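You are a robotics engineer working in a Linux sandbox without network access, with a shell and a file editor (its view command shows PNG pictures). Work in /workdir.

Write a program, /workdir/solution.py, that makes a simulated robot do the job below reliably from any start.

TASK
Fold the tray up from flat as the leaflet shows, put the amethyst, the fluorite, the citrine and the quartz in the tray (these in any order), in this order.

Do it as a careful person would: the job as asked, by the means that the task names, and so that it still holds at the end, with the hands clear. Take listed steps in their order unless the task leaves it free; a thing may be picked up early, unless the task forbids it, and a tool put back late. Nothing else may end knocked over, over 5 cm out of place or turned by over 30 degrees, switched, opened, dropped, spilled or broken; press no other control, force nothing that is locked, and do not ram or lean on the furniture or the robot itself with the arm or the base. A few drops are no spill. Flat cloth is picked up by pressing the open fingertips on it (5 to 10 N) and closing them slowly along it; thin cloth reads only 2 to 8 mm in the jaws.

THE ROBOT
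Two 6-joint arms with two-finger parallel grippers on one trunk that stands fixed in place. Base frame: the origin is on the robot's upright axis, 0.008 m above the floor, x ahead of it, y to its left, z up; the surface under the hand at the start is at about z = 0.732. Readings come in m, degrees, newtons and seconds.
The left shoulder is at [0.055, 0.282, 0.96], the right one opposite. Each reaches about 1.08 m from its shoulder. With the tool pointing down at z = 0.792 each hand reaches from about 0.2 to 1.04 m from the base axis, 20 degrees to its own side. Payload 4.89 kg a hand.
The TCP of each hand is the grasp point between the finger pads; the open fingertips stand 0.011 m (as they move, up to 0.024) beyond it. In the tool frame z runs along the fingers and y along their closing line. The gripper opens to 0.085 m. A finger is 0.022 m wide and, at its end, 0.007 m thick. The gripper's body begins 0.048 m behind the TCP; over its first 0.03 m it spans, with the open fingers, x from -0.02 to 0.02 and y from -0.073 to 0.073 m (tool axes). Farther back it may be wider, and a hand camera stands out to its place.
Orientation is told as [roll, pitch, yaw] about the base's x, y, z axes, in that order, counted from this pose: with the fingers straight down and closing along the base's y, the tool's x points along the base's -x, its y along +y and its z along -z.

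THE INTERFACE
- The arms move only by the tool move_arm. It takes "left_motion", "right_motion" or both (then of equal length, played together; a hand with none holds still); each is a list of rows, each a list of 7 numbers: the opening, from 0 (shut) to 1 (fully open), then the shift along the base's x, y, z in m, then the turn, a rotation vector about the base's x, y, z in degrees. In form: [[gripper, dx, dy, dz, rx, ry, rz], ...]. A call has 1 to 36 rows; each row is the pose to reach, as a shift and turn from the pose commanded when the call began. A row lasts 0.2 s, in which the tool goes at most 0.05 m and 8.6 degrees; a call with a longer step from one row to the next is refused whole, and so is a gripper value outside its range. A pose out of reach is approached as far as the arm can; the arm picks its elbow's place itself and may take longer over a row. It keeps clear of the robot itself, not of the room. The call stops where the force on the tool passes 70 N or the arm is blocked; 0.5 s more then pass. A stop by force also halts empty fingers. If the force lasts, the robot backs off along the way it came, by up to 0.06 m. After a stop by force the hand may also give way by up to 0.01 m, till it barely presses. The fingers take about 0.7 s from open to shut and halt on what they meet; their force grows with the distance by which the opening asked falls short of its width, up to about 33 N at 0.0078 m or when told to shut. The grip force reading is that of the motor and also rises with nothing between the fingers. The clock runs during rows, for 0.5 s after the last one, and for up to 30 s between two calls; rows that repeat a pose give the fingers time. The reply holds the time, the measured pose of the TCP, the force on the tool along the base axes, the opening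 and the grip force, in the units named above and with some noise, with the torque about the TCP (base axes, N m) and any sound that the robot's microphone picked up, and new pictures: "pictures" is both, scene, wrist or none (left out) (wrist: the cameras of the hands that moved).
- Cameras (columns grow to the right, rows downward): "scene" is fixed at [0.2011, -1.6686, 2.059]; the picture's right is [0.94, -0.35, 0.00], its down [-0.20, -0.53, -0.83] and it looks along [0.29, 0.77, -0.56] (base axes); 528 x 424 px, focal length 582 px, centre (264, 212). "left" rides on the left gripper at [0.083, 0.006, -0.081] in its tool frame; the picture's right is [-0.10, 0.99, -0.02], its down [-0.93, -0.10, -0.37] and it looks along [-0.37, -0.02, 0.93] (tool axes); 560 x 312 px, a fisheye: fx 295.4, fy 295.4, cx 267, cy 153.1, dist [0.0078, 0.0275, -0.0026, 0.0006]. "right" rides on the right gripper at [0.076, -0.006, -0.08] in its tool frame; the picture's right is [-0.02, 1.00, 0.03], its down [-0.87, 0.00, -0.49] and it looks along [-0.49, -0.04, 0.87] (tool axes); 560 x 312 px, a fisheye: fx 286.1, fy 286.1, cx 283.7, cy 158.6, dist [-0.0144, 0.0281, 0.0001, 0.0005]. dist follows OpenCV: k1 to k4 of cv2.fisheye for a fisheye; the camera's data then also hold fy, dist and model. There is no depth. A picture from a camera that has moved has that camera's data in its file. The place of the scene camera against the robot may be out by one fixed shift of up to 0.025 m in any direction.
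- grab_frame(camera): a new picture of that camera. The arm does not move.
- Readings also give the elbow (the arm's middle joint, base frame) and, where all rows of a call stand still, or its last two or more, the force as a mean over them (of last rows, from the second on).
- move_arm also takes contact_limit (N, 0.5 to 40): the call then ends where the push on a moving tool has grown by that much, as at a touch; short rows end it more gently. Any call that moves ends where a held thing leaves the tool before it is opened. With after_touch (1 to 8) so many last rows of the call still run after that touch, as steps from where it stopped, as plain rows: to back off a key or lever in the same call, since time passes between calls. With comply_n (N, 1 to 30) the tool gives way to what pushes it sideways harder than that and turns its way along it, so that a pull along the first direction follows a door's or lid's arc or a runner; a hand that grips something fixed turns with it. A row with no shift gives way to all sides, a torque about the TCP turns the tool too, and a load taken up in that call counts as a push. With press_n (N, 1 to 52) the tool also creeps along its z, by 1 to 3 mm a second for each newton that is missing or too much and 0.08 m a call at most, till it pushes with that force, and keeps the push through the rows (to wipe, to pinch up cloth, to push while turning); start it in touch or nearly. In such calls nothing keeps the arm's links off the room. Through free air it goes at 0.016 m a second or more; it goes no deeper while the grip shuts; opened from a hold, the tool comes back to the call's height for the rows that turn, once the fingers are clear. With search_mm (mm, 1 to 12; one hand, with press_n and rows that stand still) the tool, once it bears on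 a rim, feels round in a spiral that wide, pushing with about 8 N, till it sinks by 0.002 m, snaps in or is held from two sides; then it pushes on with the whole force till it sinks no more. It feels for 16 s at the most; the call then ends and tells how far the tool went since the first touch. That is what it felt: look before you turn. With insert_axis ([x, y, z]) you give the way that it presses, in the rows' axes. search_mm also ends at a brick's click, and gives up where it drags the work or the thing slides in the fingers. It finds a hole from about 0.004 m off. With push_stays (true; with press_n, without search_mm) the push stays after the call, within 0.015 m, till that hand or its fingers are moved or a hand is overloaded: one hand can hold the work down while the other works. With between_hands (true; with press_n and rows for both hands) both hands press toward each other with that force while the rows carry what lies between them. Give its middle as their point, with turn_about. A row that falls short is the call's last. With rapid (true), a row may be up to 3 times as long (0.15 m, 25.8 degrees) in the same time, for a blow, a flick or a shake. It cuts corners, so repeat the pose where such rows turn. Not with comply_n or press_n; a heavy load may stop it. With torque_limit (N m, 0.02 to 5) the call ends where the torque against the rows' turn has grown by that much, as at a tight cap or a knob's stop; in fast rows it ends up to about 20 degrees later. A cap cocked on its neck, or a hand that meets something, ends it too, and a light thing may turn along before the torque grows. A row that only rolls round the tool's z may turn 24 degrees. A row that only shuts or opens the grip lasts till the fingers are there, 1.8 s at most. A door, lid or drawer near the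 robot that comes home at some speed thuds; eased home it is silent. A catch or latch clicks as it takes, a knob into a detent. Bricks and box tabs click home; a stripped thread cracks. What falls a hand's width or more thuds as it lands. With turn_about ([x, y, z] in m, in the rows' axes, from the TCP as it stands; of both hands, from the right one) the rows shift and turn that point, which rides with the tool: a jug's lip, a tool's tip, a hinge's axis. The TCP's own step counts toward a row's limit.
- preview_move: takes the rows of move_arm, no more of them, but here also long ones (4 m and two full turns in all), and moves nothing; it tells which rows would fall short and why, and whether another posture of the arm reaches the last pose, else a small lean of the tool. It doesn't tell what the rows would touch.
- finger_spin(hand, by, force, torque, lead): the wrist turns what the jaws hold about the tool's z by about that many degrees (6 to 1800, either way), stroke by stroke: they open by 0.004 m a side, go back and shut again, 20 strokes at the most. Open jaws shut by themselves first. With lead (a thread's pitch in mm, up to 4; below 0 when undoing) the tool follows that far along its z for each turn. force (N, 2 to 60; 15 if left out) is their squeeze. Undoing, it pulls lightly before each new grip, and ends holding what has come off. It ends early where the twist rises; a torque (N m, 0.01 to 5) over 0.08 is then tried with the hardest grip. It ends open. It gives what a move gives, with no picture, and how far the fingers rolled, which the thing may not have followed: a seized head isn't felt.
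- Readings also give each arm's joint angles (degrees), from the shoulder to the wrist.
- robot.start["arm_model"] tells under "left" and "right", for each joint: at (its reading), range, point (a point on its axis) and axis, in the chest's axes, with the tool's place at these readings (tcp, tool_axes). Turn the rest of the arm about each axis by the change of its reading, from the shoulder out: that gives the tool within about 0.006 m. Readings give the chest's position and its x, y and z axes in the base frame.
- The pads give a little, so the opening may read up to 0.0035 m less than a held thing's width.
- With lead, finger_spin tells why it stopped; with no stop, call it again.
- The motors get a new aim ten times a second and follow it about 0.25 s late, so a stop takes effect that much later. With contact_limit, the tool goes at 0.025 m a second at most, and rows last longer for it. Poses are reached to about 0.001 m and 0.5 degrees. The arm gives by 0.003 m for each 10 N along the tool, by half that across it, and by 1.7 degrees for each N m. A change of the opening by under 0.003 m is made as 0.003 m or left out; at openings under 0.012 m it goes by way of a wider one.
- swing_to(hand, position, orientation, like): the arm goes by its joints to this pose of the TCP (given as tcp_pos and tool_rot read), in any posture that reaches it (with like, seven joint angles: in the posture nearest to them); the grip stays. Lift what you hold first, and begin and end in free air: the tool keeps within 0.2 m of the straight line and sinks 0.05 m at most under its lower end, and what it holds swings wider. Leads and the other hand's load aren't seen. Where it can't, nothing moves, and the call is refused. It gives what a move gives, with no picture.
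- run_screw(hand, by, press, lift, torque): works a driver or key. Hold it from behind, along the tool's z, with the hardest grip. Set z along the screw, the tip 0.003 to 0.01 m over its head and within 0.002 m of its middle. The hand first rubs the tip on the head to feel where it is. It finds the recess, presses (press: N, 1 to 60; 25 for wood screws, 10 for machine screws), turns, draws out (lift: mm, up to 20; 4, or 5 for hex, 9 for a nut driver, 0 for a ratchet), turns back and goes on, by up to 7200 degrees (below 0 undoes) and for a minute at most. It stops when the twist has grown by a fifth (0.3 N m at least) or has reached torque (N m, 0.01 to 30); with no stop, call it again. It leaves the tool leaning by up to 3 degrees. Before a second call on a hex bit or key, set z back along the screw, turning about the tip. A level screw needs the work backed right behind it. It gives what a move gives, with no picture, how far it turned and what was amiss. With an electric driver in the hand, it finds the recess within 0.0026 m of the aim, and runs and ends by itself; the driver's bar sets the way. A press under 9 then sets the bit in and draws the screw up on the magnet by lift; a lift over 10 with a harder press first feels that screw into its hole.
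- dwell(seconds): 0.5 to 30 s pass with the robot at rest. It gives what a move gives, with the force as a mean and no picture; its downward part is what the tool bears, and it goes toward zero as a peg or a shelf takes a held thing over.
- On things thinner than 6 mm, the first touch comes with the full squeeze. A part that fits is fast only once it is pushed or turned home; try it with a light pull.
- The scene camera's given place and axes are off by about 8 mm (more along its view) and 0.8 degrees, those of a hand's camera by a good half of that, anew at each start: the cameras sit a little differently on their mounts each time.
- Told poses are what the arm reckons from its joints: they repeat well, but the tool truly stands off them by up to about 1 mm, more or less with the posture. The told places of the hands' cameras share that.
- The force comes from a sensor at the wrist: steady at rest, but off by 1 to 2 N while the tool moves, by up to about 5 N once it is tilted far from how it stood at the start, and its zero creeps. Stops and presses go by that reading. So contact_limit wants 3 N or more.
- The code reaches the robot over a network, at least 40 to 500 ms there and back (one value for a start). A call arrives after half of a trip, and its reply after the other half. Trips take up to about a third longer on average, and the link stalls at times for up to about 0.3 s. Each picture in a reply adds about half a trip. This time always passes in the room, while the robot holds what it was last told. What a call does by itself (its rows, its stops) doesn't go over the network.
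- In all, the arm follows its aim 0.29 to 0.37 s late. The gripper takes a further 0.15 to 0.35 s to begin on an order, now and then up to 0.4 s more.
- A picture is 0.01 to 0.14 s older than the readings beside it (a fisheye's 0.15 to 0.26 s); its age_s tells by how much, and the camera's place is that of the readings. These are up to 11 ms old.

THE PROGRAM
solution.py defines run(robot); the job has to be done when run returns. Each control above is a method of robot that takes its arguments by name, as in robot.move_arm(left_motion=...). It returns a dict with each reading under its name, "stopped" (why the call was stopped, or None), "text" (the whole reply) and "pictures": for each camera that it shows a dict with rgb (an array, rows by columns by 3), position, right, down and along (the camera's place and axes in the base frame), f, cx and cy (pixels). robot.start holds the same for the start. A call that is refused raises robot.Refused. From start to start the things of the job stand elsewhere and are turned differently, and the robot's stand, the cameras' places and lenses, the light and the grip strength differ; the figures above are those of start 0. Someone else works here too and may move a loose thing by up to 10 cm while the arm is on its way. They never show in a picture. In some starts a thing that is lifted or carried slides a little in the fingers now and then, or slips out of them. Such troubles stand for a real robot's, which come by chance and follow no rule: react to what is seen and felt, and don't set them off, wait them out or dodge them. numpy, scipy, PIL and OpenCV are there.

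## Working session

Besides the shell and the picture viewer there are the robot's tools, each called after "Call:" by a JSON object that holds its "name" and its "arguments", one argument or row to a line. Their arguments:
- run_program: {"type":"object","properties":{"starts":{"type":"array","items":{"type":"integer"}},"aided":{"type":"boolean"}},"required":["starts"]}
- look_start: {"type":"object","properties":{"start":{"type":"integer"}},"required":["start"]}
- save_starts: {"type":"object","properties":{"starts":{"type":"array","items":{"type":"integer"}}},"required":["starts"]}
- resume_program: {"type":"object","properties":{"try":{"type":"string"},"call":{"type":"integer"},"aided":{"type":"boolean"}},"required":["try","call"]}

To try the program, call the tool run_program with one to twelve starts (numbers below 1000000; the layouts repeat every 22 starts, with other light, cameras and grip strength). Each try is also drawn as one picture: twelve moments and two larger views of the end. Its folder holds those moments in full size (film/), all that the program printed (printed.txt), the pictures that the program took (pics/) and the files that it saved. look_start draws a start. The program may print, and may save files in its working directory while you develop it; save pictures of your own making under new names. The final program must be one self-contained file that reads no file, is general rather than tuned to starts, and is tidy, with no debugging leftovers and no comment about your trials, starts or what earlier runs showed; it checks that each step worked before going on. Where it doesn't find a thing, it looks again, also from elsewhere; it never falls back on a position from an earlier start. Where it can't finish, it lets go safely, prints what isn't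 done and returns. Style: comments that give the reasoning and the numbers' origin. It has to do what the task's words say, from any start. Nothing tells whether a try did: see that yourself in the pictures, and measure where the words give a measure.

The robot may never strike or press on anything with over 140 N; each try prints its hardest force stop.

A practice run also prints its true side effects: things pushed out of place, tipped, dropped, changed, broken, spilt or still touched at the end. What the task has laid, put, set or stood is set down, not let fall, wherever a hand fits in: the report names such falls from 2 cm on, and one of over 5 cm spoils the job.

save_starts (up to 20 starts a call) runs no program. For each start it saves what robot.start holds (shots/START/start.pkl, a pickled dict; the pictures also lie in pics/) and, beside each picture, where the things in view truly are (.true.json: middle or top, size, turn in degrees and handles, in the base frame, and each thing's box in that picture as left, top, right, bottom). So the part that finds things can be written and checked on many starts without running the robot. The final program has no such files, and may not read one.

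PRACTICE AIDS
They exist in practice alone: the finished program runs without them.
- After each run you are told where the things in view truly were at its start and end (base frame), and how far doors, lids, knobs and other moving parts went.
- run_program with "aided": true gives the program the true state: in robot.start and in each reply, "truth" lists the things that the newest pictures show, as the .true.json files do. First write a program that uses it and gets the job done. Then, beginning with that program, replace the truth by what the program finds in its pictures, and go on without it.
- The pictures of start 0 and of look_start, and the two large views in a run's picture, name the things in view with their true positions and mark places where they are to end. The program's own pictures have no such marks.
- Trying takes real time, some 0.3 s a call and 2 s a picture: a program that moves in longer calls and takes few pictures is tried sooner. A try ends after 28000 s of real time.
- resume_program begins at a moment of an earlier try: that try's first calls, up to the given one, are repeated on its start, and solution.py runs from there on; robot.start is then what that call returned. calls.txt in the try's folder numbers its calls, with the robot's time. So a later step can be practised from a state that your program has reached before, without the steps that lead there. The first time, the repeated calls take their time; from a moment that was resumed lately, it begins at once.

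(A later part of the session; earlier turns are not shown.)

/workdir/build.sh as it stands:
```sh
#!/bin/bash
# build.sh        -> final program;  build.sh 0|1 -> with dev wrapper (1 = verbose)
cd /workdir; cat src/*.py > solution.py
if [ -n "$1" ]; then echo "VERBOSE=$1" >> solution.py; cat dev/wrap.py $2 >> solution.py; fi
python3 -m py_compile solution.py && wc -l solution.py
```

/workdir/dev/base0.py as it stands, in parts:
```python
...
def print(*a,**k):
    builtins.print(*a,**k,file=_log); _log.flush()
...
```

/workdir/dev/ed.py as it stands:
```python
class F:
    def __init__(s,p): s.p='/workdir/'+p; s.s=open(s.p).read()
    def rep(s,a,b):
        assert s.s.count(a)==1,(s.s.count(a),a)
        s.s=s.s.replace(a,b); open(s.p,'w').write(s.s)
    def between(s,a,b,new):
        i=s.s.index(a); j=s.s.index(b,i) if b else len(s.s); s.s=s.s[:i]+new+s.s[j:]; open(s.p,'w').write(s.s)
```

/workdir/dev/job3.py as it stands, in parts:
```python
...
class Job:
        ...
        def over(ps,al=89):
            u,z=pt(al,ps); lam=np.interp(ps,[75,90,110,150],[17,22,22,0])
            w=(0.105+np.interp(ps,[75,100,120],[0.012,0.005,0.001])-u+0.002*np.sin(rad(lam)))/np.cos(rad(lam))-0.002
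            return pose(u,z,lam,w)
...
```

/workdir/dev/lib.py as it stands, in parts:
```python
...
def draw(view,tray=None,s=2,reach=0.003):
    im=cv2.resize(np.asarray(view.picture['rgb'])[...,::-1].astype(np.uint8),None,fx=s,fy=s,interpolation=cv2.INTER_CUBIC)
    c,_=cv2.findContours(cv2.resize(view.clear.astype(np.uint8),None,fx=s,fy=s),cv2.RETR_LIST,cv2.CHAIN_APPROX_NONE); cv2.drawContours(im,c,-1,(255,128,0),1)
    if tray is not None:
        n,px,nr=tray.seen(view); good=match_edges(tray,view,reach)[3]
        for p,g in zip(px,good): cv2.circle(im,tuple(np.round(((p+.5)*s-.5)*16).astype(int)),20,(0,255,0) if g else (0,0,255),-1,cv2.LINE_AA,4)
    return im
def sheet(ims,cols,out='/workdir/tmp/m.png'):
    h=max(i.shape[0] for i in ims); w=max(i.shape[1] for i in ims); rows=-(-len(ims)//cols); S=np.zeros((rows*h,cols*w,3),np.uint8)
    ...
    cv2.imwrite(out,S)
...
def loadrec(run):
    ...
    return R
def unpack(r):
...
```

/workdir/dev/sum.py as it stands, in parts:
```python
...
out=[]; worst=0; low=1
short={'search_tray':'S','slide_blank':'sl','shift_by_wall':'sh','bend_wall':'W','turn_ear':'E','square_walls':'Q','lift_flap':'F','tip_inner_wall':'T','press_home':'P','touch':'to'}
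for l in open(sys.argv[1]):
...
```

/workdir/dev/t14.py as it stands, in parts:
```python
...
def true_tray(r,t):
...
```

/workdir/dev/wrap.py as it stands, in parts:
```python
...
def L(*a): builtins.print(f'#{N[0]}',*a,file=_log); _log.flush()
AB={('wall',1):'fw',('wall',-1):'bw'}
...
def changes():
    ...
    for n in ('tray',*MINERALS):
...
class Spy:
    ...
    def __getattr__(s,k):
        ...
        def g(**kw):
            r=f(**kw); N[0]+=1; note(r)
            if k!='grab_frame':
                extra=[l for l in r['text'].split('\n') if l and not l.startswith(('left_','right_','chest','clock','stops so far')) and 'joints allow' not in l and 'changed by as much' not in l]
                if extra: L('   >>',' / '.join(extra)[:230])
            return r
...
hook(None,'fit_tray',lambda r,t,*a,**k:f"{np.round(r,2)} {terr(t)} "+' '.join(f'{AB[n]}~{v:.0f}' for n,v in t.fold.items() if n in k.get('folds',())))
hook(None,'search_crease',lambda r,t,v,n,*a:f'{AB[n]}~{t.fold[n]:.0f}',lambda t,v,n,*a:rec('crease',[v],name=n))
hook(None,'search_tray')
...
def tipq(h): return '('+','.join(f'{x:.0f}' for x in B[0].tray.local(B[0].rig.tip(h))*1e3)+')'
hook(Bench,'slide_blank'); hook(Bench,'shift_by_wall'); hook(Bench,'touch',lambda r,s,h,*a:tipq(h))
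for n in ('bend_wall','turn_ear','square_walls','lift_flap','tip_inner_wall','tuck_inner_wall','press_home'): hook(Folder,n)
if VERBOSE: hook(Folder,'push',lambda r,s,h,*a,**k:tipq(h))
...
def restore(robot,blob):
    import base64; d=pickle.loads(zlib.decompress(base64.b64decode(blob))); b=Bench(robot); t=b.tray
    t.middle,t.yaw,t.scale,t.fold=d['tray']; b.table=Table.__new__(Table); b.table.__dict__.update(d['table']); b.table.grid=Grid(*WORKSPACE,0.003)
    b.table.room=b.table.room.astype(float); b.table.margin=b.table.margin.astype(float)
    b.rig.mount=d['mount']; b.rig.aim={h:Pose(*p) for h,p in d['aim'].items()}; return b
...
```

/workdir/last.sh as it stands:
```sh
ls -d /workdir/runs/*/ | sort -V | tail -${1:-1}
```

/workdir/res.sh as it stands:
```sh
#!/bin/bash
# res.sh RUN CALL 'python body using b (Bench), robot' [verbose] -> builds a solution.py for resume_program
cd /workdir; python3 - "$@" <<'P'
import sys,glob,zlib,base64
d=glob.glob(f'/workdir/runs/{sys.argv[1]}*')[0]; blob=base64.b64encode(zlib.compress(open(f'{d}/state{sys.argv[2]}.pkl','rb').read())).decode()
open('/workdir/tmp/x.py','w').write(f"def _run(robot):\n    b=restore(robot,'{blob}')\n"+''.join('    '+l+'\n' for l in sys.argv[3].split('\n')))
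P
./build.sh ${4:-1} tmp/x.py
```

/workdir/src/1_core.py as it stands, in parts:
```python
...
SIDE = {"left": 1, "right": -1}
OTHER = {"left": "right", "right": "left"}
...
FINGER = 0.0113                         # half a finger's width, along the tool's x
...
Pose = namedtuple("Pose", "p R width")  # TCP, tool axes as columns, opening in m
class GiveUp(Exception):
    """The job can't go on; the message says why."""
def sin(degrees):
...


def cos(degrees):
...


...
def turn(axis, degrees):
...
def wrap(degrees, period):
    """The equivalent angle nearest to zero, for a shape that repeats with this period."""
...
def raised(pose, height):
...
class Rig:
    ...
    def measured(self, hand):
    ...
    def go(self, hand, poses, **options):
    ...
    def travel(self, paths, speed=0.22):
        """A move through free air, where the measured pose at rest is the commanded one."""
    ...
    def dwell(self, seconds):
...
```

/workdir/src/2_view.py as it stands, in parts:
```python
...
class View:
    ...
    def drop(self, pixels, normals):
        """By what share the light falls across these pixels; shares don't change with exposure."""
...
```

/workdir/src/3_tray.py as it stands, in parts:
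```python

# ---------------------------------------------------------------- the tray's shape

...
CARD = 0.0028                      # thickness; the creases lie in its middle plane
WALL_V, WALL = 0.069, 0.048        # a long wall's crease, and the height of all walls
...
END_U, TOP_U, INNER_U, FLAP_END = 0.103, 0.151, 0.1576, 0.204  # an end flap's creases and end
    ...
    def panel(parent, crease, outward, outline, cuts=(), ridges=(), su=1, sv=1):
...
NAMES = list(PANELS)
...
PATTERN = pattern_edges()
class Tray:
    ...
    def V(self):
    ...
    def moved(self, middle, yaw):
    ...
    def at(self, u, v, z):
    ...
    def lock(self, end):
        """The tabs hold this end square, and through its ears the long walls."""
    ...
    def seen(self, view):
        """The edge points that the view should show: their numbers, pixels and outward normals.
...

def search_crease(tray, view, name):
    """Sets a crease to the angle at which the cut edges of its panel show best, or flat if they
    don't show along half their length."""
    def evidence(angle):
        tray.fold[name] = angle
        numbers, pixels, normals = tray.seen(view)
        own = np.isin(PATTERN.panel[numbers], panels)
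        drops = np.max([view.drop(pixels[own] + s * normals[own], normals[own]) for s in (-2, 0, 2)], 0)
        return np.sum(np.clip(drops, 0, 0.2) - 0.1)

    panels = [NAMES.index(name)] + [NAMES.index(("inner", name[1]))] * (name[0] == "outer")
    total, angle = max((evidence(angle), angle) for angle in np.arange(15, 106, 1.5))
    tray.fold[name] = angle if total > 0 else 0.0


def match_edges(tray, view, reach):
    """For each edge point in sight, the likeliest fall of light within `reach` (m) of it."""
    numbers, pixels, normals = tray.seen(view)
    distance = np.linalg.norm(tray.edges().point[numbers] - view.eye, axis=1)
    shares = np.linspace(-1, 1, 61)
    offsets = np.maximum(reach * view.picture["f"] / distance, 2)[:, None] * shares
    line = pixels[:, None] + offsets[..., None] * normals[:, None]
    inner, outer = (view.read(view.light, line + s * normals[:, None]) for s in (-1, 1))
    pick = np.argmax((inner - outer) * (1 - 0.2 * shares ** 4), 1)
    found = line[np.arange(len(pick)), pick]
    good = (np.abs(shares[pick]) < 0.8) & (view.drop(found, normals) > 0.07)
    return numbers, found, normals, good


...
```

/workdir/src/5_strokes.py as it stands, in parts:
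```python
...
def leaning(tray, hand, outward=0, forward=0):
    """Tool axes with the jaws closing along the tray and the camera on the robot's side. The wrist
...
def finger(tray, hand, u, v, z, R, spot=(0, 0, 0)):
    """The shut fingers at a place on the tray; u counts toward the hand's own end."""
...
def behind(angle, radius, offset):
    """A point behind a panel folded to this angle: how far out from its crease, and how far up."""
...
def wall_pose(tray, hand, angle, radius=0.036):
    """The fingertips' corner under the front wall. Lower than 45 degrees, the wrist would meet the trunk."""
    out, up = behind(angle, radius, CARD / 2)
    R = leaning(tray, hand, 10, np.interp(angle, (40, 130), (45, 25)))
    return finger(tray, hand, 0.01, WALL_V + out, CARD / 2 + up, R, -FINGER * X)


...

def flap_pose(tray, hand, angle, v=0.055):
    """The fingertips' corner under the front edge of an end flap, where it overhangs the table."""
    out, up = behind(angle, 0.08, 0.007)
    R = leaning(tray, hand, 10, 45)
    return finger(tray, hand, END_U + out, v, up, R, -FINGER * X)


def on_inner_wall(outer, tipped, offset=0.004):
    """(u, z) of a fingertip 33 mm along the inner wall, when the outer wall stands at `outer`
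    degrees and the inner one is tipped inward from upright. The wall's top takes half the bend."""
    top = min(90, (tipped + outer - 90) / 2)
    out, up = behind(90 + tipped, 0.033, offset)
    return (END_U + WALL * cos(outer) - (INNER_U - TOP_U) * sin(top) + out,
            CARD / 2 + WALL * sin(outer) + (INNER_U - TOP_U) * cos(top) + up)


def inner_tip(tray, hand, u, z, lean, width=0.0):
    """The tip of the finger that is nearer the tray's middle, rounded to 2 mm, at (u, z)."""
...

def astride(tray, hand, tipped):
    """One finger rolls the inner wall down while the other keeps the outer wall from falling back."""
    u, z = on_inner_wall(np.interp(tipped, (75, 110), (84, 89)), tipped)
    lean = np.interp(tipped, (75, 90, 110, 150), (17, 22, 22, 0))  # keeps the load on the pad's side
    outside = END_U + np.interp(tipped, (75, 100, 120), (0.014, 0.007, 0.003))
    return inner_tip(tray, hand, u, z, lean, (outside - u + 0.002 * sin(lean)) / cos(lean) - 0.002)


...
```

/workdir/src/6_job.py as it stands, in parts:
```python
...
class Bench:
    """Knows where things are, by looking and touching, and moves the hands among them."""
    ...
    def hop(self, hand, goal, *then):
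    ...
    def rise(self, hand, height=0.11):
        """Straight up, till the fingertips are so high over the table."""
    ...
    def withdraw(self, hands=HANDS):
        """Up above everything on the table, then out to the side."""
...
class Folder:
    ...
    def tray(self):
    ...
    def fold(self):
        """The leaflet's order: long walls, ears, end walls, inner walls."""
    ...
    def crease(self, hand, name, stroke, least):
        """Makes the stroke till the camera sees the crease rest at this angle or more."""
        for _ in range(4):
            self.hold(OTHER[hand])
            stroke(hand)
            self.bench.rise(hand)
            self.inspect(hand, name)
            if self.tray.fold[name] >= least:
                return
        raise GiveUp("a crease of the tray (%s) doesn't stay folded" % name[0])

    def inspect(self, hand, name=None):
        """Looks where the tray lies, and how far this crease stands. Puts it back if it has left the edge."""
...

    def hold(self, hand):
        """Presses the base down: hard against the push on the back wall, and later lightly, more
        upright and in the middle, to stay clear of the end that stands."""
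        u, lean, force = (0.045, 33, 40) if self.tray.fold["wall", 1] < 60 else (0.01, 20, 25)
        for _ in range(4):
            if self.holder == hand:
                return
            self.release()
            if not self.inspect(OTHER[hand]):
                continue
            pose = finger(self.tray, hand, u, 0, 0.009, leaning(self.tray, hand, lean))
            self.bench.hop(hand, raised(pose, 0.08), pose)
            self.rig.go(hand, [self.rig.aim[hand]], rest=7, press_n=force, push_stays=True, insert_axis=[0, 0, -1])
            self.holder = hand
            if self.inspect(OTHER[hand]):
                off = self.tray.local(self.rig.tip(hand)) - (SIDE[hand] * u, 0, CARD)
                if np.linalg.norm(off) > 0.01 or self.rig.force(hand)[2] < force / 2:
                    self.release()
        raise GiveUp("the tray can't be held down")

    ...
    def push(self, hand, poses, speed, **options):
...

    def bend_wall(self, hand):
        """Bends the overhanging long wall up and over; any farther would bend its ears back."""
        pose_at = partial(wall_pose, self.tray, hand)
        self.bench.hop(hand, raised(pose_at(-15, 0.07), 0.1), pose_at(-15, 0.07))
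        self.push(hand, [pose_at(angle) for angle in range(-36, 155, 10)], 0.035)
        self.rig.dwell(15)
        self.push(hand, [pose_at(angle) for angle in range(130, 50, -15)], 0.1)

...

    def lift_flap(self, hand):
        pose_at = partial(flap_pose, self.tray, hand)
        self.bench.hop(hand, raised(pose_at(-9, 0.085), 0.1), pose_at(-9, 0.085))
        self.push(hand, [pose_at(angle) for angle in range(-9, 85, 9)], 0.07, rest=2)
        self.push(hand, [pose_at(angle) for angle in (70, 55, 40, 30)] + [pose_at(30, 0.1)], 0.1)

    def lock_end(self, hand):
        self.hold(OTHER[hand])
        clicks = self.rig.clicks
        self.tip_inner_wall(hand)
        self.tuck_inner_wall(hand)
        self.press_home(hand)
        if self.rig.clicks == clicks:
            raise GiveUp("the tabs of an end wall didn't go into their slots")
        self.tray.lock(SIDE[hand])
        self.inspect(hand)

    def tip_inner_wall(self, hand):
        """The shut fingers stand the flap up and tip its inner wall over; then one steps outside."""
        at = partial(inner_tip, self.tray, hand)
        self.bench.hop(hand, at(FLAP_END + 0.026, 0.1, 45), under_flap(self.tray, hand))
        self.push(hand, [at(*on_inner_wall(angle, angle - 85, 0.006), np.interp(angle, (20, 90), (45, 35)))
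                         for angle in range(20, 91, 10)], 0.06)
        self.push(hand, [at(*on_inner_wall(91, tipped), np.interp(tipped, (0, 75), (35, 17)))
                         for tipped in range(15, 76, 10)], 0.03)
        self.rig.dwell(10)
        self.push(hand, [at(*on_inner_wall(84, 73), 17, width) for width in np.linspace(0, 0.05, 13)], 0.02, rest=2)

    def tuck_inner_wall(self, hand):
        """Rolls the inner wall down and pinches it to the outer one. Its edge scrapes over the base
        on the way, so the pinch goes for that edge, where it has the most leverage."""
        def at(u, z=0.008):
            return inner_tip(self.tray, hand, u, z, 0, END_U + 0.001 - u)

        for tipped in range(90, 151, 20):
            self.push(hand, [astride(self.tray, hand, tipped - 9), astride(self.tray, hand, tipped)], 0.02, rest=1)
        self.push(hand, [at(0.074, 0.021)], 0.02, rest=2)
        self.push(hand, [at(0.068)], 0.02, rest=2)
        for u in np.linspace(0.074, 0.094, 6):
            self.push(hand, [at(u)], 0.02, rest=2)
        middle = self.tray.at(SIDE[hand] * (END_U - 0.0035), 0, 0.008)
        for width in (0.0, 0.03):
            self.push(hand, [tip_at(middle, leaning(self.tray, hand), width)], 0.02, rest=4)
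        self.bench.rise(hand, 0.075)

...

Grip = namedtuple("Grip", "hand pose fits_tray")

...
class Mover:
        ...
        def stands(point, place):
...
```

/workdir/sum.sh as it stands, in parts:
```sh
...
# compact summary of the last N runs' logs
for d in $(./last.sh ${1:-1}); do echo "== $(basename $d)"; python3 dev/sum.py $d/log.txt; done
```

```bash
cd /workdir && grep -v fit_tray $(./last.sh)/log.txt | cut -c1-420 | sed 's/the held thing left.*/HTL/'
```

```text
#0 {'stopped': None, 'text': 'every row is in reach', 'every row is in reach': '', 'truth': [{'name': 'tray', 'centre': [0.641, -0.02, 0.746], 'size': [0.206, 0.138, 0.003], 'yaw': -89.0, 'tilt': 0, 'foot_top_z': [0.745, 0.748]}, {'name': 'amethyst', 'centre': [1.011, 0.222, 0.768], 'size': [0.057, 0.049, 0.046], 'yaw': 131.0, 'tilt': 0, 'foot_top_z': [0.745, 0.791]}, {'name': 'tray inside', 'top': [0.645, -0.02, 0.7
#0 {'stopped': None, 'text': 'every row is in reach', 'every row is in reach': '', 'truth': [{'name': 'tray', 'centre': [0.641, -0.02, 0.746], 'size': [0.206, 0.138, 0.003], 'yaw': -89.0, 'tilt': 0, 'foot_top_z': [0.745, 0.748]}, {'name': 'amethyst', 'centre': [1.011, 0.222, 0.768], 'size': [0.057, 0.049, 0.046], 'yaw': 131.0, 'tilt': 0, 'foot_top_z': [0.745, 0.791]}, {'name': 'tray inside', 'top': [0.645, -0.02, 0.7
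#9 t467 push (107,0,86) L-0,1,-1/0/17 R-6,-2,25/0/17 | liw=4 low=87 lwt=5
#10 t471 push (69,-0,65) L1,1,2/0/17 R-6,-3,25/0/17 | lbe=90 lfe=90 liw=13 low=90 lwt=56
#12 t485 push (99,-0,59) L-1,-1,2/50/1 R-5,-2,25/0/17 | liw=8
#12 t485 tip_inner_wall  L-1,-1,2/50/1 R-5,-2,25/0/17 | 
#13 t487 push (91,0,47) L-0,2,2/48/0 R-5,-2,24/0/17 | lwt=72
#14 t489 push (88,-0,36) L0,1,3/45/1 R-5,-2,24/0/17 | lwt=91
#15 t490 push (88,-0,30) L0,-2,4/36/2 R-5,-2,24/0/16 | liw=20 lwt=100
#16 t491 push (91,0,24) L-1,-2,4/27/2 R-4,-2,24/0/17 | liw=44
#17 t493 push (90,-0,20) L-0,-1,3/31/1 R-4,-2,24/0/17 | 
#18 t495 push (87,0,7) L-1,-2,1/37/1 R-5,-2,25/0/17 | liw=46
#19 t496 push (89,0,5) L0,-4,-3/31/2 R-5,-2,25/0/17 | liw=54 low=88 lwt=98
#20 t498 push (92,0,5) L-1,-4,-1/27/2 R-4,-2,24/0/17 | liw=60
#21 t499 push (92,-0,6) L0,-9,0/26/7 R-4,-1,24/0/17 | liw=63 lwt=96
#22 t501 push (95,-0,6) L0,-6,1/21/7 R-3,0,24/0/17 | liw=83 lwt=83
#23 t503 push (96,-0,6) L0,-6,2/17/8 R-3,0,24/0/17 | liw=94 lwt=76
#24 t505 push (99,-0,7) L1,-5,2/12/3 R-3,0,24/0/17 | liw=107 low=90 lwt=70
#25 t506 push (100,-0,7) L1,2,0/9/15 R-3,0,24/0/17 | lwt=72
#26 t509 push (99,-1,8) L-0,-0,-1/30/0 R-3,0,24/0/17 | liw=101 lwt=78
#27 t510 tuck_inner_wall  L-1,0,0/30/0 R-3,0,24/0/17 | 
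#29    >> heard: click, click
#31 t519 press_home  L-1,-0,0/0/17 R-3,-0,24/0/17 | liw=91 lwt=88
```

```bash
cd /workdir; cat > tmp/x.py <<'E'
def _run(robot):
    b=Bench(robot); rig=b.rig; b.withdraw(); h='left'
    def ok(P):
        a=rig.aim[h]
        r=robot.preview_move(left_motion=[np.r_[0,q.p-a.p,Rotation.from_matrix(q.R@a.R.T).as_rotvec(degrees=True)].tolist() for q in P])
        if 'every row is in reach' in r['text']: return ' .'
        m=re.findall(r'short by ([\d.]+) m',r['text']); return '%2d'%(float(m[-1])*1e3) if m else ' ?'
    for name,u,v,z,leans in (('wall',.01,.137,-.017,((10,45),(10,35),(30,40),(-10,45))),('flap',.182,.085,-.02,((10,45),(10,35),(30,35),(40,20)))):
        for o,f in leans:
            row=[]
            for x in (.56,.59):
                for y in (-.15,-.05,.05,.15,.24):
                    t=b.tray.moved((x,y,.74),97); p=finger(t,h,u,v,z,leaning(t,h,o,f),-FINGER*X)
                    row.append(ok([raised(p,.1),p]))
                row.append('|')
            print(name,o,f,' '.join(row))
E
./build.sh 0 tmp/x.py
```

```text
1538 solution.py
```

Call:
{"name": "run_program", "arguments": {
  "starts": [117],
  "aided": true
}}

```text
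start 117: the program ran to its end; ended at 20 s after 81 calls; force stops 0; side effects: none; picture: runs/038_start117/film.png
truly, at the start (base frame, m): tray middle [0.751, 0.037, 0.747], turned -129.0 degrees; amethyst middle [0.908, 0.243, 0.767], turned 69.0 degrees; tray inside top [0.754, 0.034, 0.748], turned -129.0 degrees; fluorite middle [0.905, 0.332, 0.768], turned 129.0 degrees; citrine middle [0.816, -0.336, 0.766], turned -18.0 degrees; quartz middle [0.685, -0.204, 0.767], turned 43.0 degrees; tray right inner wall middle [0.637, -0.105, 0.747], turned to 0.0 degrees (shut 90.0, open 0.0); tray right wall top middle [0.654, -0.084, 0.747], turned to 0.0 degrees (shut 90.0, open 0.0); tray right front ear middle [0.598, -0.007, 0.747], turned to 0.0 degrees (shut 90.0, open 0.0); tray right outer wall middle [0.671, -0.062, 0.747], turned to 0.0 degrees (shut 90.0, open 0.0); tray right back ear middle [0.74, -0.122, 0.747], turned to 0.0 degrees (shut 90.0, open 0.0); tray front wall middle [0.679, 0.095, 0.747], turned to 0.0 degrees (shut 90.0, open 0.0); tray left front ear middle [0.762, 0.196, 0.747], turned to 0.0 degrees (shut 90.0, open 0.0); tray back wall middle [0.824, -0.022, 0.747], turned to 0.0 degrees (shut 90.0, open 0.0)
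truly, at the end (base frame, m): tray middle [0.751, 0.037, 0.747], turned -129.0 degrees; amethyst middle [0.908, 0.243, 0.767], turned 69.0 degrees; tray inside top [0.754, 0.034, 0.748], turned -129.0 degrees; fluorite middle [0.905, 0.332, 0.768], turned 129.0 degrees; citrine middle [0.816, -0.336, 0.766], turned -18.0 degrees; quartz middle [0.685, -0.204, 0.767], turned 43.0 degrees; mounted finch middle [0.756, -0.479, 0.822], turned -95.0 degrees
truly, parts that move: tray right inner wall turns from 90 (shut) to 0 (open) degrees: 0 at the start, 0 to 0 on the way, 0 at the end; tray right wall top turns from 90 (shut) to 0 (open) degrees: 0 at the start, 0 to 0 on the way, 0 at the end; tray right front ear turns from 90 (shut) to 0 (open) degrees: 0 at the start, 0 to 0 on the way, 0 at the end; tray right outer wall turns from 90 (shut) to 0 (open) degrees: 0 at the start, 0 to 0 on the way, 0 at the end; tray right back ear turns from 90 (shut) to 0 (open) degrees: 0 at the start, 0 to 0 on the way, 0 at the end; tray front wall turns from 90 (shut) to 0 (open) degrees: 0 at the start, 0 to 0 on the way, 0 at the end; tray left front ear turns from 90 (shut) to 0 (open) degrees: 0 at the start, 0 to 0 on the way, 0 at the end; tray back wall turns from 90 (shut) to 0 (open) degrees: 0 at the start, 0 to 0 on the way, 0 at the end
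wall 10 45  .  8 17 25 61 |  .  .  9 19 36 |
wall 10 35  .  .  .  . 20 |  .  .  .  .  . |
wall 30 40  9 17 23 30 74 |  .  .  .  5 49 |
wall -10 45  .  .  .  . 16 |  .  .  .  . 14 |
flap 10 45  9 20 27 62 65 |  .  .  . 21 44 |
flap 10 35  .  .  . 32 36 |  .  .  . 16 14 |
flap 30 35  .  . 26 38 23 |  .  .  . 16 101 |
flap 40 20  .  .  .  .  . |  .  .  .  .  . |
```

```bash
cd /workdir/dev && python3 - <<'E'
from ed import F
f=F('src/5_strokes.py')
f.rep('''    """The fingertips' corner under the front wall. Lower than 45 degrees, the wrist would meet the trunk."""''','''    """The fingertips' corner under the front wall. Leaning any more, the arm would meet the trunk."""''')
f.rep("leaning(tray, hand, 10, np.interp(angle, (40, 130), (45, 25)))","leaning(tray, hand, 10, np.interp(angle, (40, 130), (35, 25)))")
f.between('def flap_pose','def on_inner_wall','''def flap_pose(tray, hand, angle, overlap=0.01):
    """The fingertips' upper corner under the corner of an end flap that overhangs the table. It
    reaches farther under as the flap rises."""
    out, up = behind(angle, FLAP_END - END_U - overlap - np.interp(angle, (0, 40), (0, 0.01)), CARD / 2)
    return finger(tray, hand, END_U + out, 0.056, CARD / 2 + up, leaning(tray, hand, 45, 20),
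                  (-FINGER, -SIDE[hand] * 0.007, 0))


''')
f.between('def astride','# ------------------------------','''def astride(tray, hand, tipped, fallen=0):
    """One finger rolls the inner wall down while the other keeps the outer wall from falling back.
    If that has fallen back by some degrees, the hand is swung with it about its crease."""
    u, z = on_inner_wall(np.interp(tipped, (75, 110), (84, 89)), tipped)
    lean = np.interp(tipped, (75, 90, 110, 150), (17, 22, 22, 0))  # keeps the load on the pad's side
    outside = END_U + np.interp(tipped, (75, 100, 120), (0.014, 0.007, 0.003))
    pose = inner_tip(tray, hand, u, z, lean, (outside - u + 0.002 * sin(lean)) / cos(lean) - 0.002)
    swing, crease = turn(tray.V, SIDE[hand] * fallen), tray.at(SIDE[hand] * END_U, 0, 0)
    return Pose(crease + swing @ (pose.p - crease), swing @ pose.R, pose.width)


''')
f=F('src/3_tray.py')
f.between('def search_crease','def match_edges','''def search_crease(tray, view, name):
    """Sets a crease to the angle at which its panel's edges show best, or flat if they don't show
    along half their length. Under 15 degrees they couldn't be told from the edges beneath them."""
    def evidence(angles):
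        tray.fold.update(zip(names, angles))
        numbers, pixels, normals = tray.seen(view)
        own = np.isin(PATTERN.panel[numbers], [NAMES.index(n) for n in names])
        drops = np.max([view.drop(pixels[own] + s * normals[own], normals[own]) for s in (-2, 0, 2)], 0)
        return np.sum(np.clip(drops, 0, 0.2) - 0.1)

    names, curls = [name], [()]
    if name[0] == "outer":  # the rest of an end flap may be anything from straight to rolled up
        names += [("top", name[1]), ("inner", name[1])]
        curls = [(1, 1), (20, 3), (35, 5), (48, 18), (57, 32), (62, 55), (78, 102)]
    shapes = [(angle, *curl) for angle in np.arange(15, 106, 2.5) for curl in curls]
    total, angles = max((evidence(angles), angles) for angles in shapes)
    tray.fold.update(zip(names, np.array(angles) * (total > 0)))


''')
f=F('src/6_job.py')
f.between('    def hold(self','        for _ in range(4):\n            if self.holder == hand','''    def hold(self, hand):
        """Presses the base down: hard, and leaning out of the way, while a long wall is bent over;
        later lightly, more upright and in the middle, to stay clear of an end that stands."""
        u, lean, force = (0.045, 33, 40) if self.tray.fold["wall", 1] < 76 else (0.01, 20, 25)
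''')
f.between('    def bend_wall','        self.rig.dwell(15)','''    def bend_wall(self, hand):
        """Bends the overhanging long wall up and over; any farther would bend its ears back."""
        pose_at = partial(wall_pose, self.tray, hand)
        self.bench.hop(hand, raised(pose_at(-22, 0.065), 0.1), pose_at(-22, 0.065))
        self.push(hand, [pose_at(-32, 0.044)] + [pose_at(angle) for angle in range(-16, 155, 10)], 0.035)
''')
f.between('    def lift_flap','    def tip_inner_wall','''    def lift_flap(self, hand):
        pose_at = partial(flap_pose, self.tray, hand)
        self.bench.hop(hand, raised(pose_at(-8, -0.012), 0.1), pose_at(-8, -0.012))
        self.push(hand, [pose_at(angle) for angle in range(-10, 85, 9)], 0.06, rest=2)
        self.push(hand, [pose_at(angle) for angle in (70, 55, 40, 30)] + [pose_at(30, -0.025)], 0.1)

    def lock_end(self, hand):
        """Rolls the inner wall over the ears and down, till its tabs are heard to click home."""
        end, clicks = SIDE[hand], self.rig.clicks
        for _ in range(4):
            self.hold(OTHER[hand])
            if self.tray.fold["top", end] + self.tray.fold["inner", end] < 70:
                self.tip_inner_wall(hand)
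            else:
                self.catch_flap(hand)
            if self.tuck_inner_wall(hand):
                self.press_home(hand)
            self.bench.rise(hand)
            if self.rig.clicks > clicks:
                self.tray.lock(end)
                return
            self.inspect(hand, ("outer", end))
        raise GiveUp("the tabs of an end wall don't go into their slots")

''')
f.between('    def tuck_inner_wall','Grip = namedtuple','''    def catch_flap(self, hand):
        """Stands up a flap that has sprung back with its inner wall already curled over."""
        pose_at = partial(astride, self.tray, hand, 70)
        behind_flap = pose_at(45)._replace(p=pose_at(45).p - 0.03 * pose_at(45).R[:, 2])
        self.bench.hop(hand, raised(behind_flap, 0.08), behind_flap)
        self.push(hand, [pose_at(fallen) for fallen in range(45, -1, -9)], 0.05, rest=1)

    def tuck_inner_wall(self, hand):
        """Rolls the inner wall down and pinches it to the outer one. Its tabs scrape over the base
        on the way, so the pinch goes low, where it has the most leverage. The jaws lag behind the
        arm, hence the short steps. Tells whether they met the three layers of card."""
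        def low(u, z=0.008):
            return inner_tip(tray, hand, u, z, 0, END_U + 0.001 - u)

        rig, tray = self.rig, self.tray
        steps = [[astride(tray, hand, tipped - 9), astride(tray, hand, tipped)] for tipped in range(90, 151, 20)]
        steps += [[low(0.074, 0.021)], [low(0.068)]] + [[low(u)] for u in np.linspace(0.074, 0.094, 6)]
        steps += [[finger(tray, hand, END_U - 0.0035, 0, 0.008, leaning(tray, hand))] * 3]
        for poses in steps:
            # The scraping card may jolt the hand; only a stop that drives it off its way ends the stroke.
            if rig.go(hand, poses, speed=0.02, rest=2) and np.linalg.norm(rig.aim[hand].p - poses[-1].p) > 0.006:
                break
        pinched = abs(rig.measured(hand).width - (INNER_U - TOP_U + CARD)) < 0.004
        rig.go(hand, [rig.aim[hand]._replace(width=0.035)], rest=4)
        self.bench.rise(hand, 0.075)
        return pinched

    def press_home(self, hand):
        """Presses on the double wall's top; the tabs take 5 to 20 N."""
        pose = finger(self.tray, hand, END_U - 0.0035, 0, WALL + CARD + 0.006, leaning(self.tray, hand))
        self.rig.travel({hand: [raised(pose, 0.02)] * 4 + [pose]})
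        for force in (8, 20):
            self.rig.go(hand, [self.rig.aim[hand]], rest=7, press_n=force, push_stays=True)


''')
f=F('dev/wrap.py')
f.rep("'tip_inner_wall',","'tip_inner_wall','catch_flap',")
f.rep("f'{AB[n]}~{t.fold[n]:.0f}'","' '.join(f'{AB[k]}~{t.fold[k]:.0f}' for k in [n]+[('top',n[1]),('inner',n[1])]*(n[0]=='outer'))")
f.rep("if extra: L('   >>',' / '.join(extra)[:230])","if extra: L('   >>',' / '.join(extra)[:230],*([r['left_contact_force'],r['right_contact_force'],tipq('left'),tipq('right'),changes()] if 'its limit' in str(r['stopped']) else []))")
f=F('dev/sum.py')
f.rep("'touch':'to'}","'touch':'to','catch_flap':'CATCH'}")
E
cd ..; ./res.sh 036_start114 208 'b.tray.fold.update({("outer",-1):52,("top",-1):57,("inner",-1):31} if ("outer",1) in b.tray.locked else {("outer",1):52,("top",1):57,("inner",1):31})
f=Folder(b,b.tray.moved(b.table.place(FOLD_INSIDE,-0.02),90+b.table.angle))
b.settle_tray(f.site)
f.hold("right")
f.inspect("left",("outer",1))
f.lock_end("left")
f.release()'
```

```text
1554 solution.py
```

Call:
{"name": "resume_program", "arguments": {
  "try": "036_start114",
  "call": 208,
  "aided": true
}}

```text
start 114: the program crashed; ended at 788 s after 111 calls; force stops 1, the hardest at 70 N; side effects: mn tray is still touched; picture: runs/039_start114/film.png
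truly, at the start (base frame, m): tray middle [0.788, -0.093, 0.746], turned 81.0 degrees; amethyst middle [1.011, 0.222, 0.768], turned 131.0 degrees; tray inside top [0.784, -0.093, 0.748], turned 81.0 degrees; fluorite middle [0.834, 0.25, 0.769], turned -133.0 degrees; citrine middle [0.706, -0.409, 0.768], turned 65.0 degrees; quartz middle [0.984, -0.117, 0.765], turned -99.0 degrees; tray left inner wall middle [0.759, -0.273, 0.746], turned to 0.0 degrees (shut 90.0, open 0.0); tray left wall top middle [0.764, -0.246, 0.746], turned to 0.0 degrees (shut 90.0, open 0.0); tray left back ear middle [0.677, -0.207, 0.746], turned to 0.0 degrees (shut 90.0, open 0.0); tray left outer wall middle [0.768, -0.219, 0.746], turned to 0.0 degrees (shut 90.0, open 0.0); tray left front ear middle [0.858, -0.237, 0.746], turned to 0.0 degrees (shut 90.0, open 0.0); tray right back ear middle [0.719, 0.05, 0.746], turned to 0.0 degrees (shut 90.0, open 0.0); tray back wall middle [0.696, -0.078, 0.746], turned to 0.0 degrees (shut 90.0, open 0.0); tray right inner wall middle [0.817, 0.086, 0.746], turned to 0.0 degrees (shut 90.0, open 0.0); tray right wall top middle [0.813, 0.06, 0.746], turned to 0.0 degrees (shut 90.0, open 0.0); tray right outer wall middle [0.809, 0.033, 0.746], turned to 0.0 degrees (shut 90.0, open 0.0)
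truly, at the end (base frame, m): tray middle [0.638, -0.02, 0.746], turned -89.0 degrees; amethyst middle [1.011, 0.222, 0.768], turned 131.0 degrees; tray inside top [0.642, -0.02, 0.748], turned -89.0 degrees; fluorite middle [0.834, 0.25, 0.769], turned -133.0 degrees; citrine middle [0.706, -0.409, 0.768], turned 65.0 degrees; quartz middle [0.984, -0.117, 0.765], turned -99.0 degrees; tray back wall middle [0.708, -0.018, 0.771], turned to 88.0 degrees (shut 90.0, open 0.0); tray front wall middle [0.569, -0.021, 0.771], turned to 89.8 degrees (shut 90.0, open 0.0); tray right inner wall middle [0.64, -0.116, 0.771], turned to 90.2 degrees (shut 90.0, open 0.0); tray right outer wall middle [0.641, -0.123, 0.771], turned to 89.4 degrees (shut 90.0, open 0.0); tray right wall top middle [0.641, -0.12, 0.794], turned to 89.0 degrees (shut 90.0, open 0.0); tray right front ear middle [0.602, -0.121, 0.769], turned to 89.6 degrees (shut 90.0, open 0.0); tray left front ear middle [0.597, 0.081, 0.769], turned to 87.4 degrees (shut 90.0, open 0.0); tray left back ear middle [0.675, 0.083, 0.77], turned to 86.7 degrees (shut 90.0, open 0.0); tray left inner wall middle [0.635, 0.131, 0.793], turned to 25.4 degrees (shut 90.0, open 0.0); tray left outer wall middle [0.635, 0.106, 0.755], turned to 19.9 degrees (shut 90.0, open 0.0)
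truly, parts that move: tray left inner wall turns from 90 (shut) to 0 (open) degrees: 0 at the start, 0 to 61.6 on the way, 25.4 at the end; tray left wall top turns from 90 (shut) to 0 (open) degrees: 0 at the start, 0 to 99.2 on the way, 45 at the end; tray left back ear turns from 90 (shut) to 0 (open) degrees: 0 at the start, 0 to 91.5 on the way, 86.7 at the end; tray left outer wall turns from 90 (shut) to 0 (open) degrees: 0 at the start, 0 to 90.5 on the way, 19.9 at the end; tray left front ear turns from 90 (shut) to 0 (open) degrees: 0 at the start, 0 to 91.4 on the way, 87.4 at the end; tray right back ear turns from 90 (shut) to 0 (open) degrees: 0 at the start, 0 to 0 on the way, 0 at the end; tray back wall turns from 90 (shut) to 0 (open) degrees: 0 at the start, 0 to 88.1 on the way, 88 at the end; tray right inner wall turns from 90 (shut) to 0 (open) degrees: 0 at the start, 0 to 90.2 on the way, 90.2 at the end
Traceback (most recent call last):
  File "solution.py", line 1543, in run
    try: _run(Spy(robot))
         ~~~~^^^^^^^^^^^^
  File "solution.py", line 1553, in _run
    f.lock_end("left")
    ~~~~~~~~~~^^^^^^^^
  File "solution.py", line 1220, in lock_end
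    raise GiveUp("the tabs of an end wall don't go into their slots")
<run_path>.GiveUp: the tabs of an end wall don't go into their slots
```

```bash
cd /workdir && cat $(./last.sh)/log.txt | cut -c1-200 | sed 's/stopped in.*the held thing left.*/HTL/'
```

```text
#2 t529 fit_tray [0.93] err 0.5,0.6,0.5;-0.1 bw~89 row~90 rwt~83 riw~90 rbe~90 lbe~87 fw~89 low~51 lwt~62 liw~35 rfe~90 lfe~88 L-1,-0,0/0/17 R-1,-0,-0/0/17 | bw=88 fw=90 lbe=87 lfe=88 liw=31 low=52 lw
#8 t546 shift_by_wall  L-1,-1,0/0/18 R-1,-1,0/30/0 | tray=(637,-20,746,-89,0)
#8 SNAP
#10 t550 fit_tray [0.93] err 0.4,0.0,0.5;0.4 bw~89 row~90 rwt~80 riw~90 rbe~90 lbe~87 fw~90 low~48 lwt~64 liw~37 rfe~90 lfe~88 L-1,-1,0/0/17 R-1,-0,-0/0/17 | 
#13 t557 fit_tray [0.84] err 0.5,-3.6,0.5;0.4 bw~88 row~94 rwt~81 riw~90 rbe~90 lbe~87 fw~89 low~48 lwt~64 liw~37 rfe~90 lfe~88 L-0,-0,-0/0/17 R0,-1,-1/0/17 | 
#17 t566 fit_tray [0.76] err 0.5,-4.0,0.5;0.4 bw~88 row~94 rwt~81 riw~90 rbe~90 lbe~87 fw~89 low~48 lwt~64 liw~37 rfe~90 lfe~89 L-0,-1,-0/0/17 R-6,-3,24/0/17 | 
#19 t568 search_crease low~52 lwt~20 liw~3 L-1,-0,-0/0/17 R-5,-3,24/0/16 | 
#19 t568 fit_tray [0.77] err 0.6,-0.6,0.5;0.3 bw~88 row~94 rwt~81 riw~90 rbe~90 lbe~87 fw~89 low~49 lwt~25 liw~8 rfe~90 lfe~90 L-1,-0,-0/0/17 R-5,-3,24/0/16 | 
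#21 t575 push (107,-0,87) L0,-1,-1/0/17 R-5,-2,24/0/17 | 
#22 t579 push (69,-1,64) L-0,-0,-0/0/18 R-4,-2,24/0/17 | 
#24 t594 push (99,-0,59) L-1,-1,0/50/0 R-4,-2,24/0/17 | liw=25 low=25 lwt=44
#24 t594 tip_inner_wall  L-1,-1,0/50/0 R-4,-2,24/0/17 | 
#39 t619 tuck_inner_wall False L-1,-0,0/35/0 R-3,-2,25/0/18 | low=22
#42 t622 search_crease low~22 lwt~48 liw~18 L-0,-1,-0/0/17 R-3,-3,26/0/17 | 
#42 t622 fit_tray [0.88] err 0.2,-0.7,0.5;0.3 bw~88 row~93 rwt~81 riw~90 rbe~90 lbe~87 fw~89 low~22 lwt~49 liw~19 rfe~90 lfe~87 L-0,-1,-0/0/17 R-3,-3,26/0/17 | 
#44 t630 push (106,0,86) L-0,-0,-0/0/17 R-3,-3,26/0/17 | 
#45 t634 push (69,0,64) L-0,-1,0/0/16 R-3,-2,26/0/17 | 
#47 t648 push (99,0,58) L-1,-1,0/50/0 R-3,-3,26/0/17 | 
#47 t648 tip_inner_wall  L-1,-1,0/50/0 R-3,-3,26/0/17 | 
#62 t675 tuck_inner_wall False L-1,-0,0/35/0 R-2,-2,26/0/17 | 
#65 t678 search_crease low~18 lwt~48 liw~18 L-0,-1,-0/0/17 R-1,-2,25/0/17 | 
#65 t678 fit_tray [0.84] err 0.3,-1.3,0.5;0.3 bw~88 row~92 rwt~81 riw~90 rbe~90 lbe~86 fw~89 low~20 lwt~46 liw~15 rfe~90 lfe~86 L-0,-1,-0/0/17 R-1,-2,25/0/17 | 
#67 t686 push (106,-0,87) L-0,-1,-1/0/17 R0,-0,25/0/16 | 
#68 t690 push (68,-1,64) L-0,-0,-0/0/17 R-0,-1,25/0/17 | 
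#70 t704 push (99,-1,59) L-1,-1,0/50/0 R-0,-1,25/0/17 | 
#70 t704 tip_inner_wall  L-1,-1,0/50/0 R-0,-1,25/0/17 | 
#85 t731 tuck_inner_wall False L-1,-1,0/35/0 R-0,-1,25/0/17 | low=20 lwt=46
#88 t734 search_crease low~18 lwt~48 liw~18 L-1,-1,-0/0/16 R-0,-1,25/0/17 | 
#88 t734 fit_tray [0.83] err 0.3,-0.6,0.5;0.4 bw~88 row~91 rwt~81 riw~90 rbe~90 lbe~86 fw~89 low~19 lwt~46 liw~16 rfe~90 lfe~86 L-1,-1,-0/0/16 R-0,-1,25/0/17 | 
#90 t742 push (106,-0,87) L-0,-0,-1/0/16 R-0,-0,25/0/17 | 
#91 t746 push (68,0,65) L-1,-0,0/0/16 R-0,-1,25/0/16 | 
#93 t760 push (99,-0,59) L-1,-1,0/50/0 R-0,-1,25/0/16 | 
#93 t760 tip_inner_wall  L-1,-1,0/50/0 R-0,-1,25/0/16 | 
#108 t784 tuck_inner_wall False L-1,-0,-0/35/0 R0,-1,25/0/17 | 
#111 t788 search_crease low~18 lwt~48 liw~18 L-1,-1,-0/0/17 R-0,-1,25/0/17 | 
#111 t788 fit_tray [0.88] err 0.8,-1.0,0.5;0.5 bw~88 row~91 rwt~81 riw~90 rbe~90 lbe~86 fw~89 low~19 lwt~50 liw~20 rfe~90 lfe~86 L-1,-1,-0/0/17 R-0,-1,25/0/17 | 
#111 Traceback (most recent call last):
  File "solution.py", line 1543, in run
    try: _run(Spy(robot))
         ~~~~^^^^^^^^^^^^
  File "solution.py", line 1553, in _run
    f.lock_end("left")
    ~~~~~~~~~~^^^^^^^^
  File "solution.py", line 1220, in lock_end
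    raise GiveUp("the tabs of an end wall don't go into their slots")
<run_path>.GiveUp: the tabs of an end wall don't go into their slots
```

```bash
cd /workdir; cd dev && python3 - <<'E'
from ed import F
f=F('dev/wrap.py')
f.rep("t.middle,t.yaw,t.scale,t.fold=d['tray'];","t.middle,t.yaw,t.scale,t.fold=d['tray']; [t.lock(e) for e in (1,-1) if t.fold['inner',e]==90];")
E
python3 - <<'E'
from lib import *
from t14 import true_tray
R=loadrec('039'); r=[r for r in R if r['n']==19][-1]; V,t=unpack(r); a=draw(V[0],t,2)
t=true_tray(r,t); b=draw(V[0],t,2); sheet([a[40:520,330:900],b[40:520,330:900]],2)
E
```

```text
(no output)
```

View /workdir/tmp/m.png

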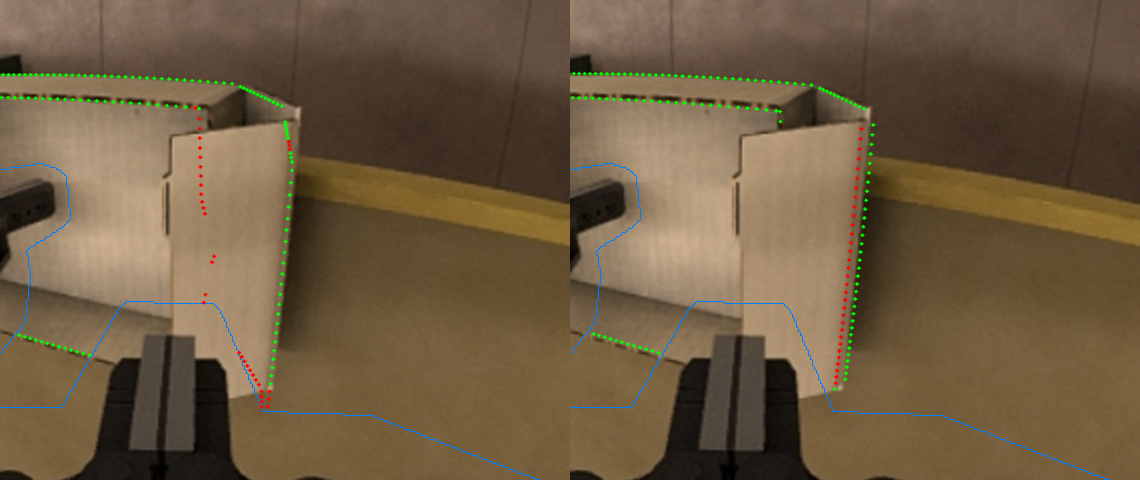

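```bash
cd /workdir/dev && python3 - <<'E'
from ed import F
f=F('src/3_tray.py')
f.between('    def evidence(angles)','def match_edges','''    def evidence(angle):
        tray.fold[name] = angle
        numbers, pixels, normals = tray.seen(view)
        own = np.isin(PATTERN.panel[numbers], panels)
        drops = np.max([view.drop(pixels[own] + s * normals[own], normals[own]) for s in (-2, 0, 2)], 0)
        return np.sum(np.clip(drops, 0, 0.2) - 0.1)

    panels = [NAMES.index(name)] + [NAMES.index(("inner", name[1]))] * (name[0] == "outer")
    total, angle = max((evidence(angle), angle) for angle in np.arange(15, 106, 1.5))
    tray.fold[name] = angle if total > 0 else 0.0


''')
f=F('src/6_job.py')
f.between('    def lock_end','    def tip_inner_wall','''    def lock_end(self, hand):
        """Rolls the inner wall over the ears and down, till its tabs are heard to click home."""
        end, clicks = SIDE[hand], self.rig.clicks
        for stand_up in [self.tip_inner_wall] + 3 * [self.catch_flap]:
            self.hold(OTHER[hand])
            stand_up(hand)
            if self.tuck_inner_wall(hand):
                self.press_home(hand)
            self.bench.rise(hand)
            if self.rig.clicks > clicks:
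                self.tray.lock(end)
                return
            # Let go unlocked, each crease springs back by nearly half.
            self.tray.fold.update({("outer", end): 52, ("top", end): 57, ("inner", end): 32})
            self.inspect(hand)
        raise GiveUp("the tabs of an end wall don't go into their slots")

''')
E
cd ..; ./res.sh 036_start114 208 'b.tray.fold.update({("outer",1):52,("top",1):57,("inner",1):31})
f=Folder(b,b.tray.moved(b.table.place(FOLD_INSIDE,-0.02),90+b.table.angle))
b.settle_tray(f.site)
f.tip_inner_wall=f.catch_flap
ph=f.press_home
def skip(h): f.press_home=ph
f.press_home=skip
f.lock_end("left")
f.release()'
```

```text
1551 solution.py
```

Call:
{"name": "resume_program", "arguments": {
  "try": "036_start114",
  "call": 208,
  "aided": true
}}

```text
start 114: the program crashed; ended at 743 s after 102 calls; force stops 0; side effects: mn tray is still touched; picture: runs/040_start114/film.png
truly, at the start (base frame, m): tray middle [0.788, -0.093, 0.746], turned 81.0 degrees; amethyst middle [1.011, 0.222, 0.768], turned 131.0 degrees; tray inside top [0.784, -0.093, 0.748], turned 81.0 degrees; fluorite middle [0.834, 0.25, 0.769], turned -133.0 degrees; citrine middle [0.706, -0.409, 0.768], turned 65.0 degrees; quartz middle [0.984, -0.117, 0.765], turned -99.0 degrees; tray left inner wall middle [0.759, -0.273, 0.746], turned to 0.0 degrees (shut 90.0, open 0.0); tray left wall top middle [0.764, -0.246, 0.746], turned to 0.0 degrees (shut 90.0, open 0.0); tray left back ear middle [0.677, -0.207, 0.746], turned to 0.0 degrees (shut 90.0, open 0.0); tray left outer wall middle [0.768, -0.219, 0.746], turned to 0.0 degrees (shut 90.0, open 0.0); tray left front ear middle [0.858, -0.237, 0.746], turned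 to 0.0 degrees (shut 90.0, open 0.0); tray right back ear middle [0.719, 0.05, 0.746], turned to 0.0 degrees (shut 90.0, open 0.0); tray back wall middle [0.696, -0.078, 0.746], turned to 0.0 degrees (shut 90.0, open 0.0); tray right inner wall middle [0.817, 0.086, 0.746], turned to 0.0 degrees (shut 90.0, open 0.0); tray right wall top middle [0.813, 0.06, 0.746], turned to 0.0 degrees (shut 90.0, open 0.0); tray right outer wall middle [0.809, 0.033, 0.746], turned to 0.0 degrees (shut 90.0, open 0.0)
truly, at the end (base frame, m): tray middle [0.638, -0.019, 0.746], turned -89.0 degrees; amethyst middle [1.011, 0.222, 0.768], turned 131.0 degrees; tray inside top [0.642, -0.019, 0.748], turned -89.0 degrees; fluorite middle [0.834, 0.25, 0.769], turned -133.0 degrees; citrine middle [0.706, -0.409, 0.768], turned 65.0 degrees; quartz middle [0.984, -0.117, 0.765], turned -99.0 degrees; tray back wall middle [0.706, -0.017, 0.771], turned to 91.2 degrees (shut 90.0, open 0.0); tray front wall middle [0.569, -0.02, 0.771], turned to 90.2 degrees (shut 90.0, open 0.0); tray right inner wall middle [0.64, -0.115, 0.771], turned to 90.2 degrees (shut 90.0, open 0.0); tray right outer wall middle [0.641, -0.122, 0.771], turned to 89.4 degrees (shut 90.0, open 0.0); tray right wall top middle [0.641, -0.119, 0.794], turned to 89.0 degrees (shut 90.0, open 0.0); tray right front ear middle [0.602, -0.12, 0.769], turned to 89.6 degrees (shut 90.0, open 0.0); tray left back ear middle [0.673, 0.083, 0.769], turned to 88.3 degrees (shut 90.0, open 0.0); tray left front ear middle [0.597, 0.082, 0.769], turned to 87.6 degrees (shut 90.0, open 0.0); tray left inner wall middle [0.635, 0.09, 0.798], turned to 56.5 degrees (shut 90.0, open 0.0); tray left wall top middle [0.635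, 0.113, 0.788], turned to 53.0 degrees (shut 90.0, open 0.0)
truly, parts that move: tray left inner wall turns from 90 (shut) to 0 (open) degrees: 0 at the start, 0 to 110.7 on the way, 56.5 at the end; tray left wall top turns from 90 (shut) to 0 (open) degrees: 0 at the start, 0 to 85.3 on the way, 53 at the end; tray left back ear turns from 90 (shut) to 0 (open) degrees: 0 at the start, 0 to 107.9 on the way, 88.3 at the end; tray left outer wall turns from 90 (shut) to 0 (open) degrees: 0 at the start, 0 to 86.4 on the way, 52.3 at the end; tray left front ear turns from 90 (shut) to 0 (open) degrees: 0 at the start, 0 to 108 on the way, 87.6 at the end; tray right back ear turns from 90 (shut) to 0 (open) degrees: 0 at the start, 0 to 0 on the way, 0 at the end; tray back wall turns from 90 (shut) to 0 (open) degrees: 0 at the start, 0 to 91.8 on the way, 91.2 at the end; tray right inner wall turns from 90 (shut) to 0 (open) degrees: 0 at the start, 0 to 90.2 on the way, 90.2 at the end
Traceback (most recent call last):
  File "solution.py", line 1538, in run
    try: _run(Spy(robot))
         ~~~~^^^^^^^^^^^^
  File "solution.py", line 1550, in _run
    f.lock_end("left")
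    ~~~~~~~~~~^^^^^^^^
  File "solution.py", line 1215, in lock_end
    raise GiveUp("the tabs of an end wall don't go into their slots")
<run_path>.GiveUp: the tabs of an end wall don't go into their slots
```

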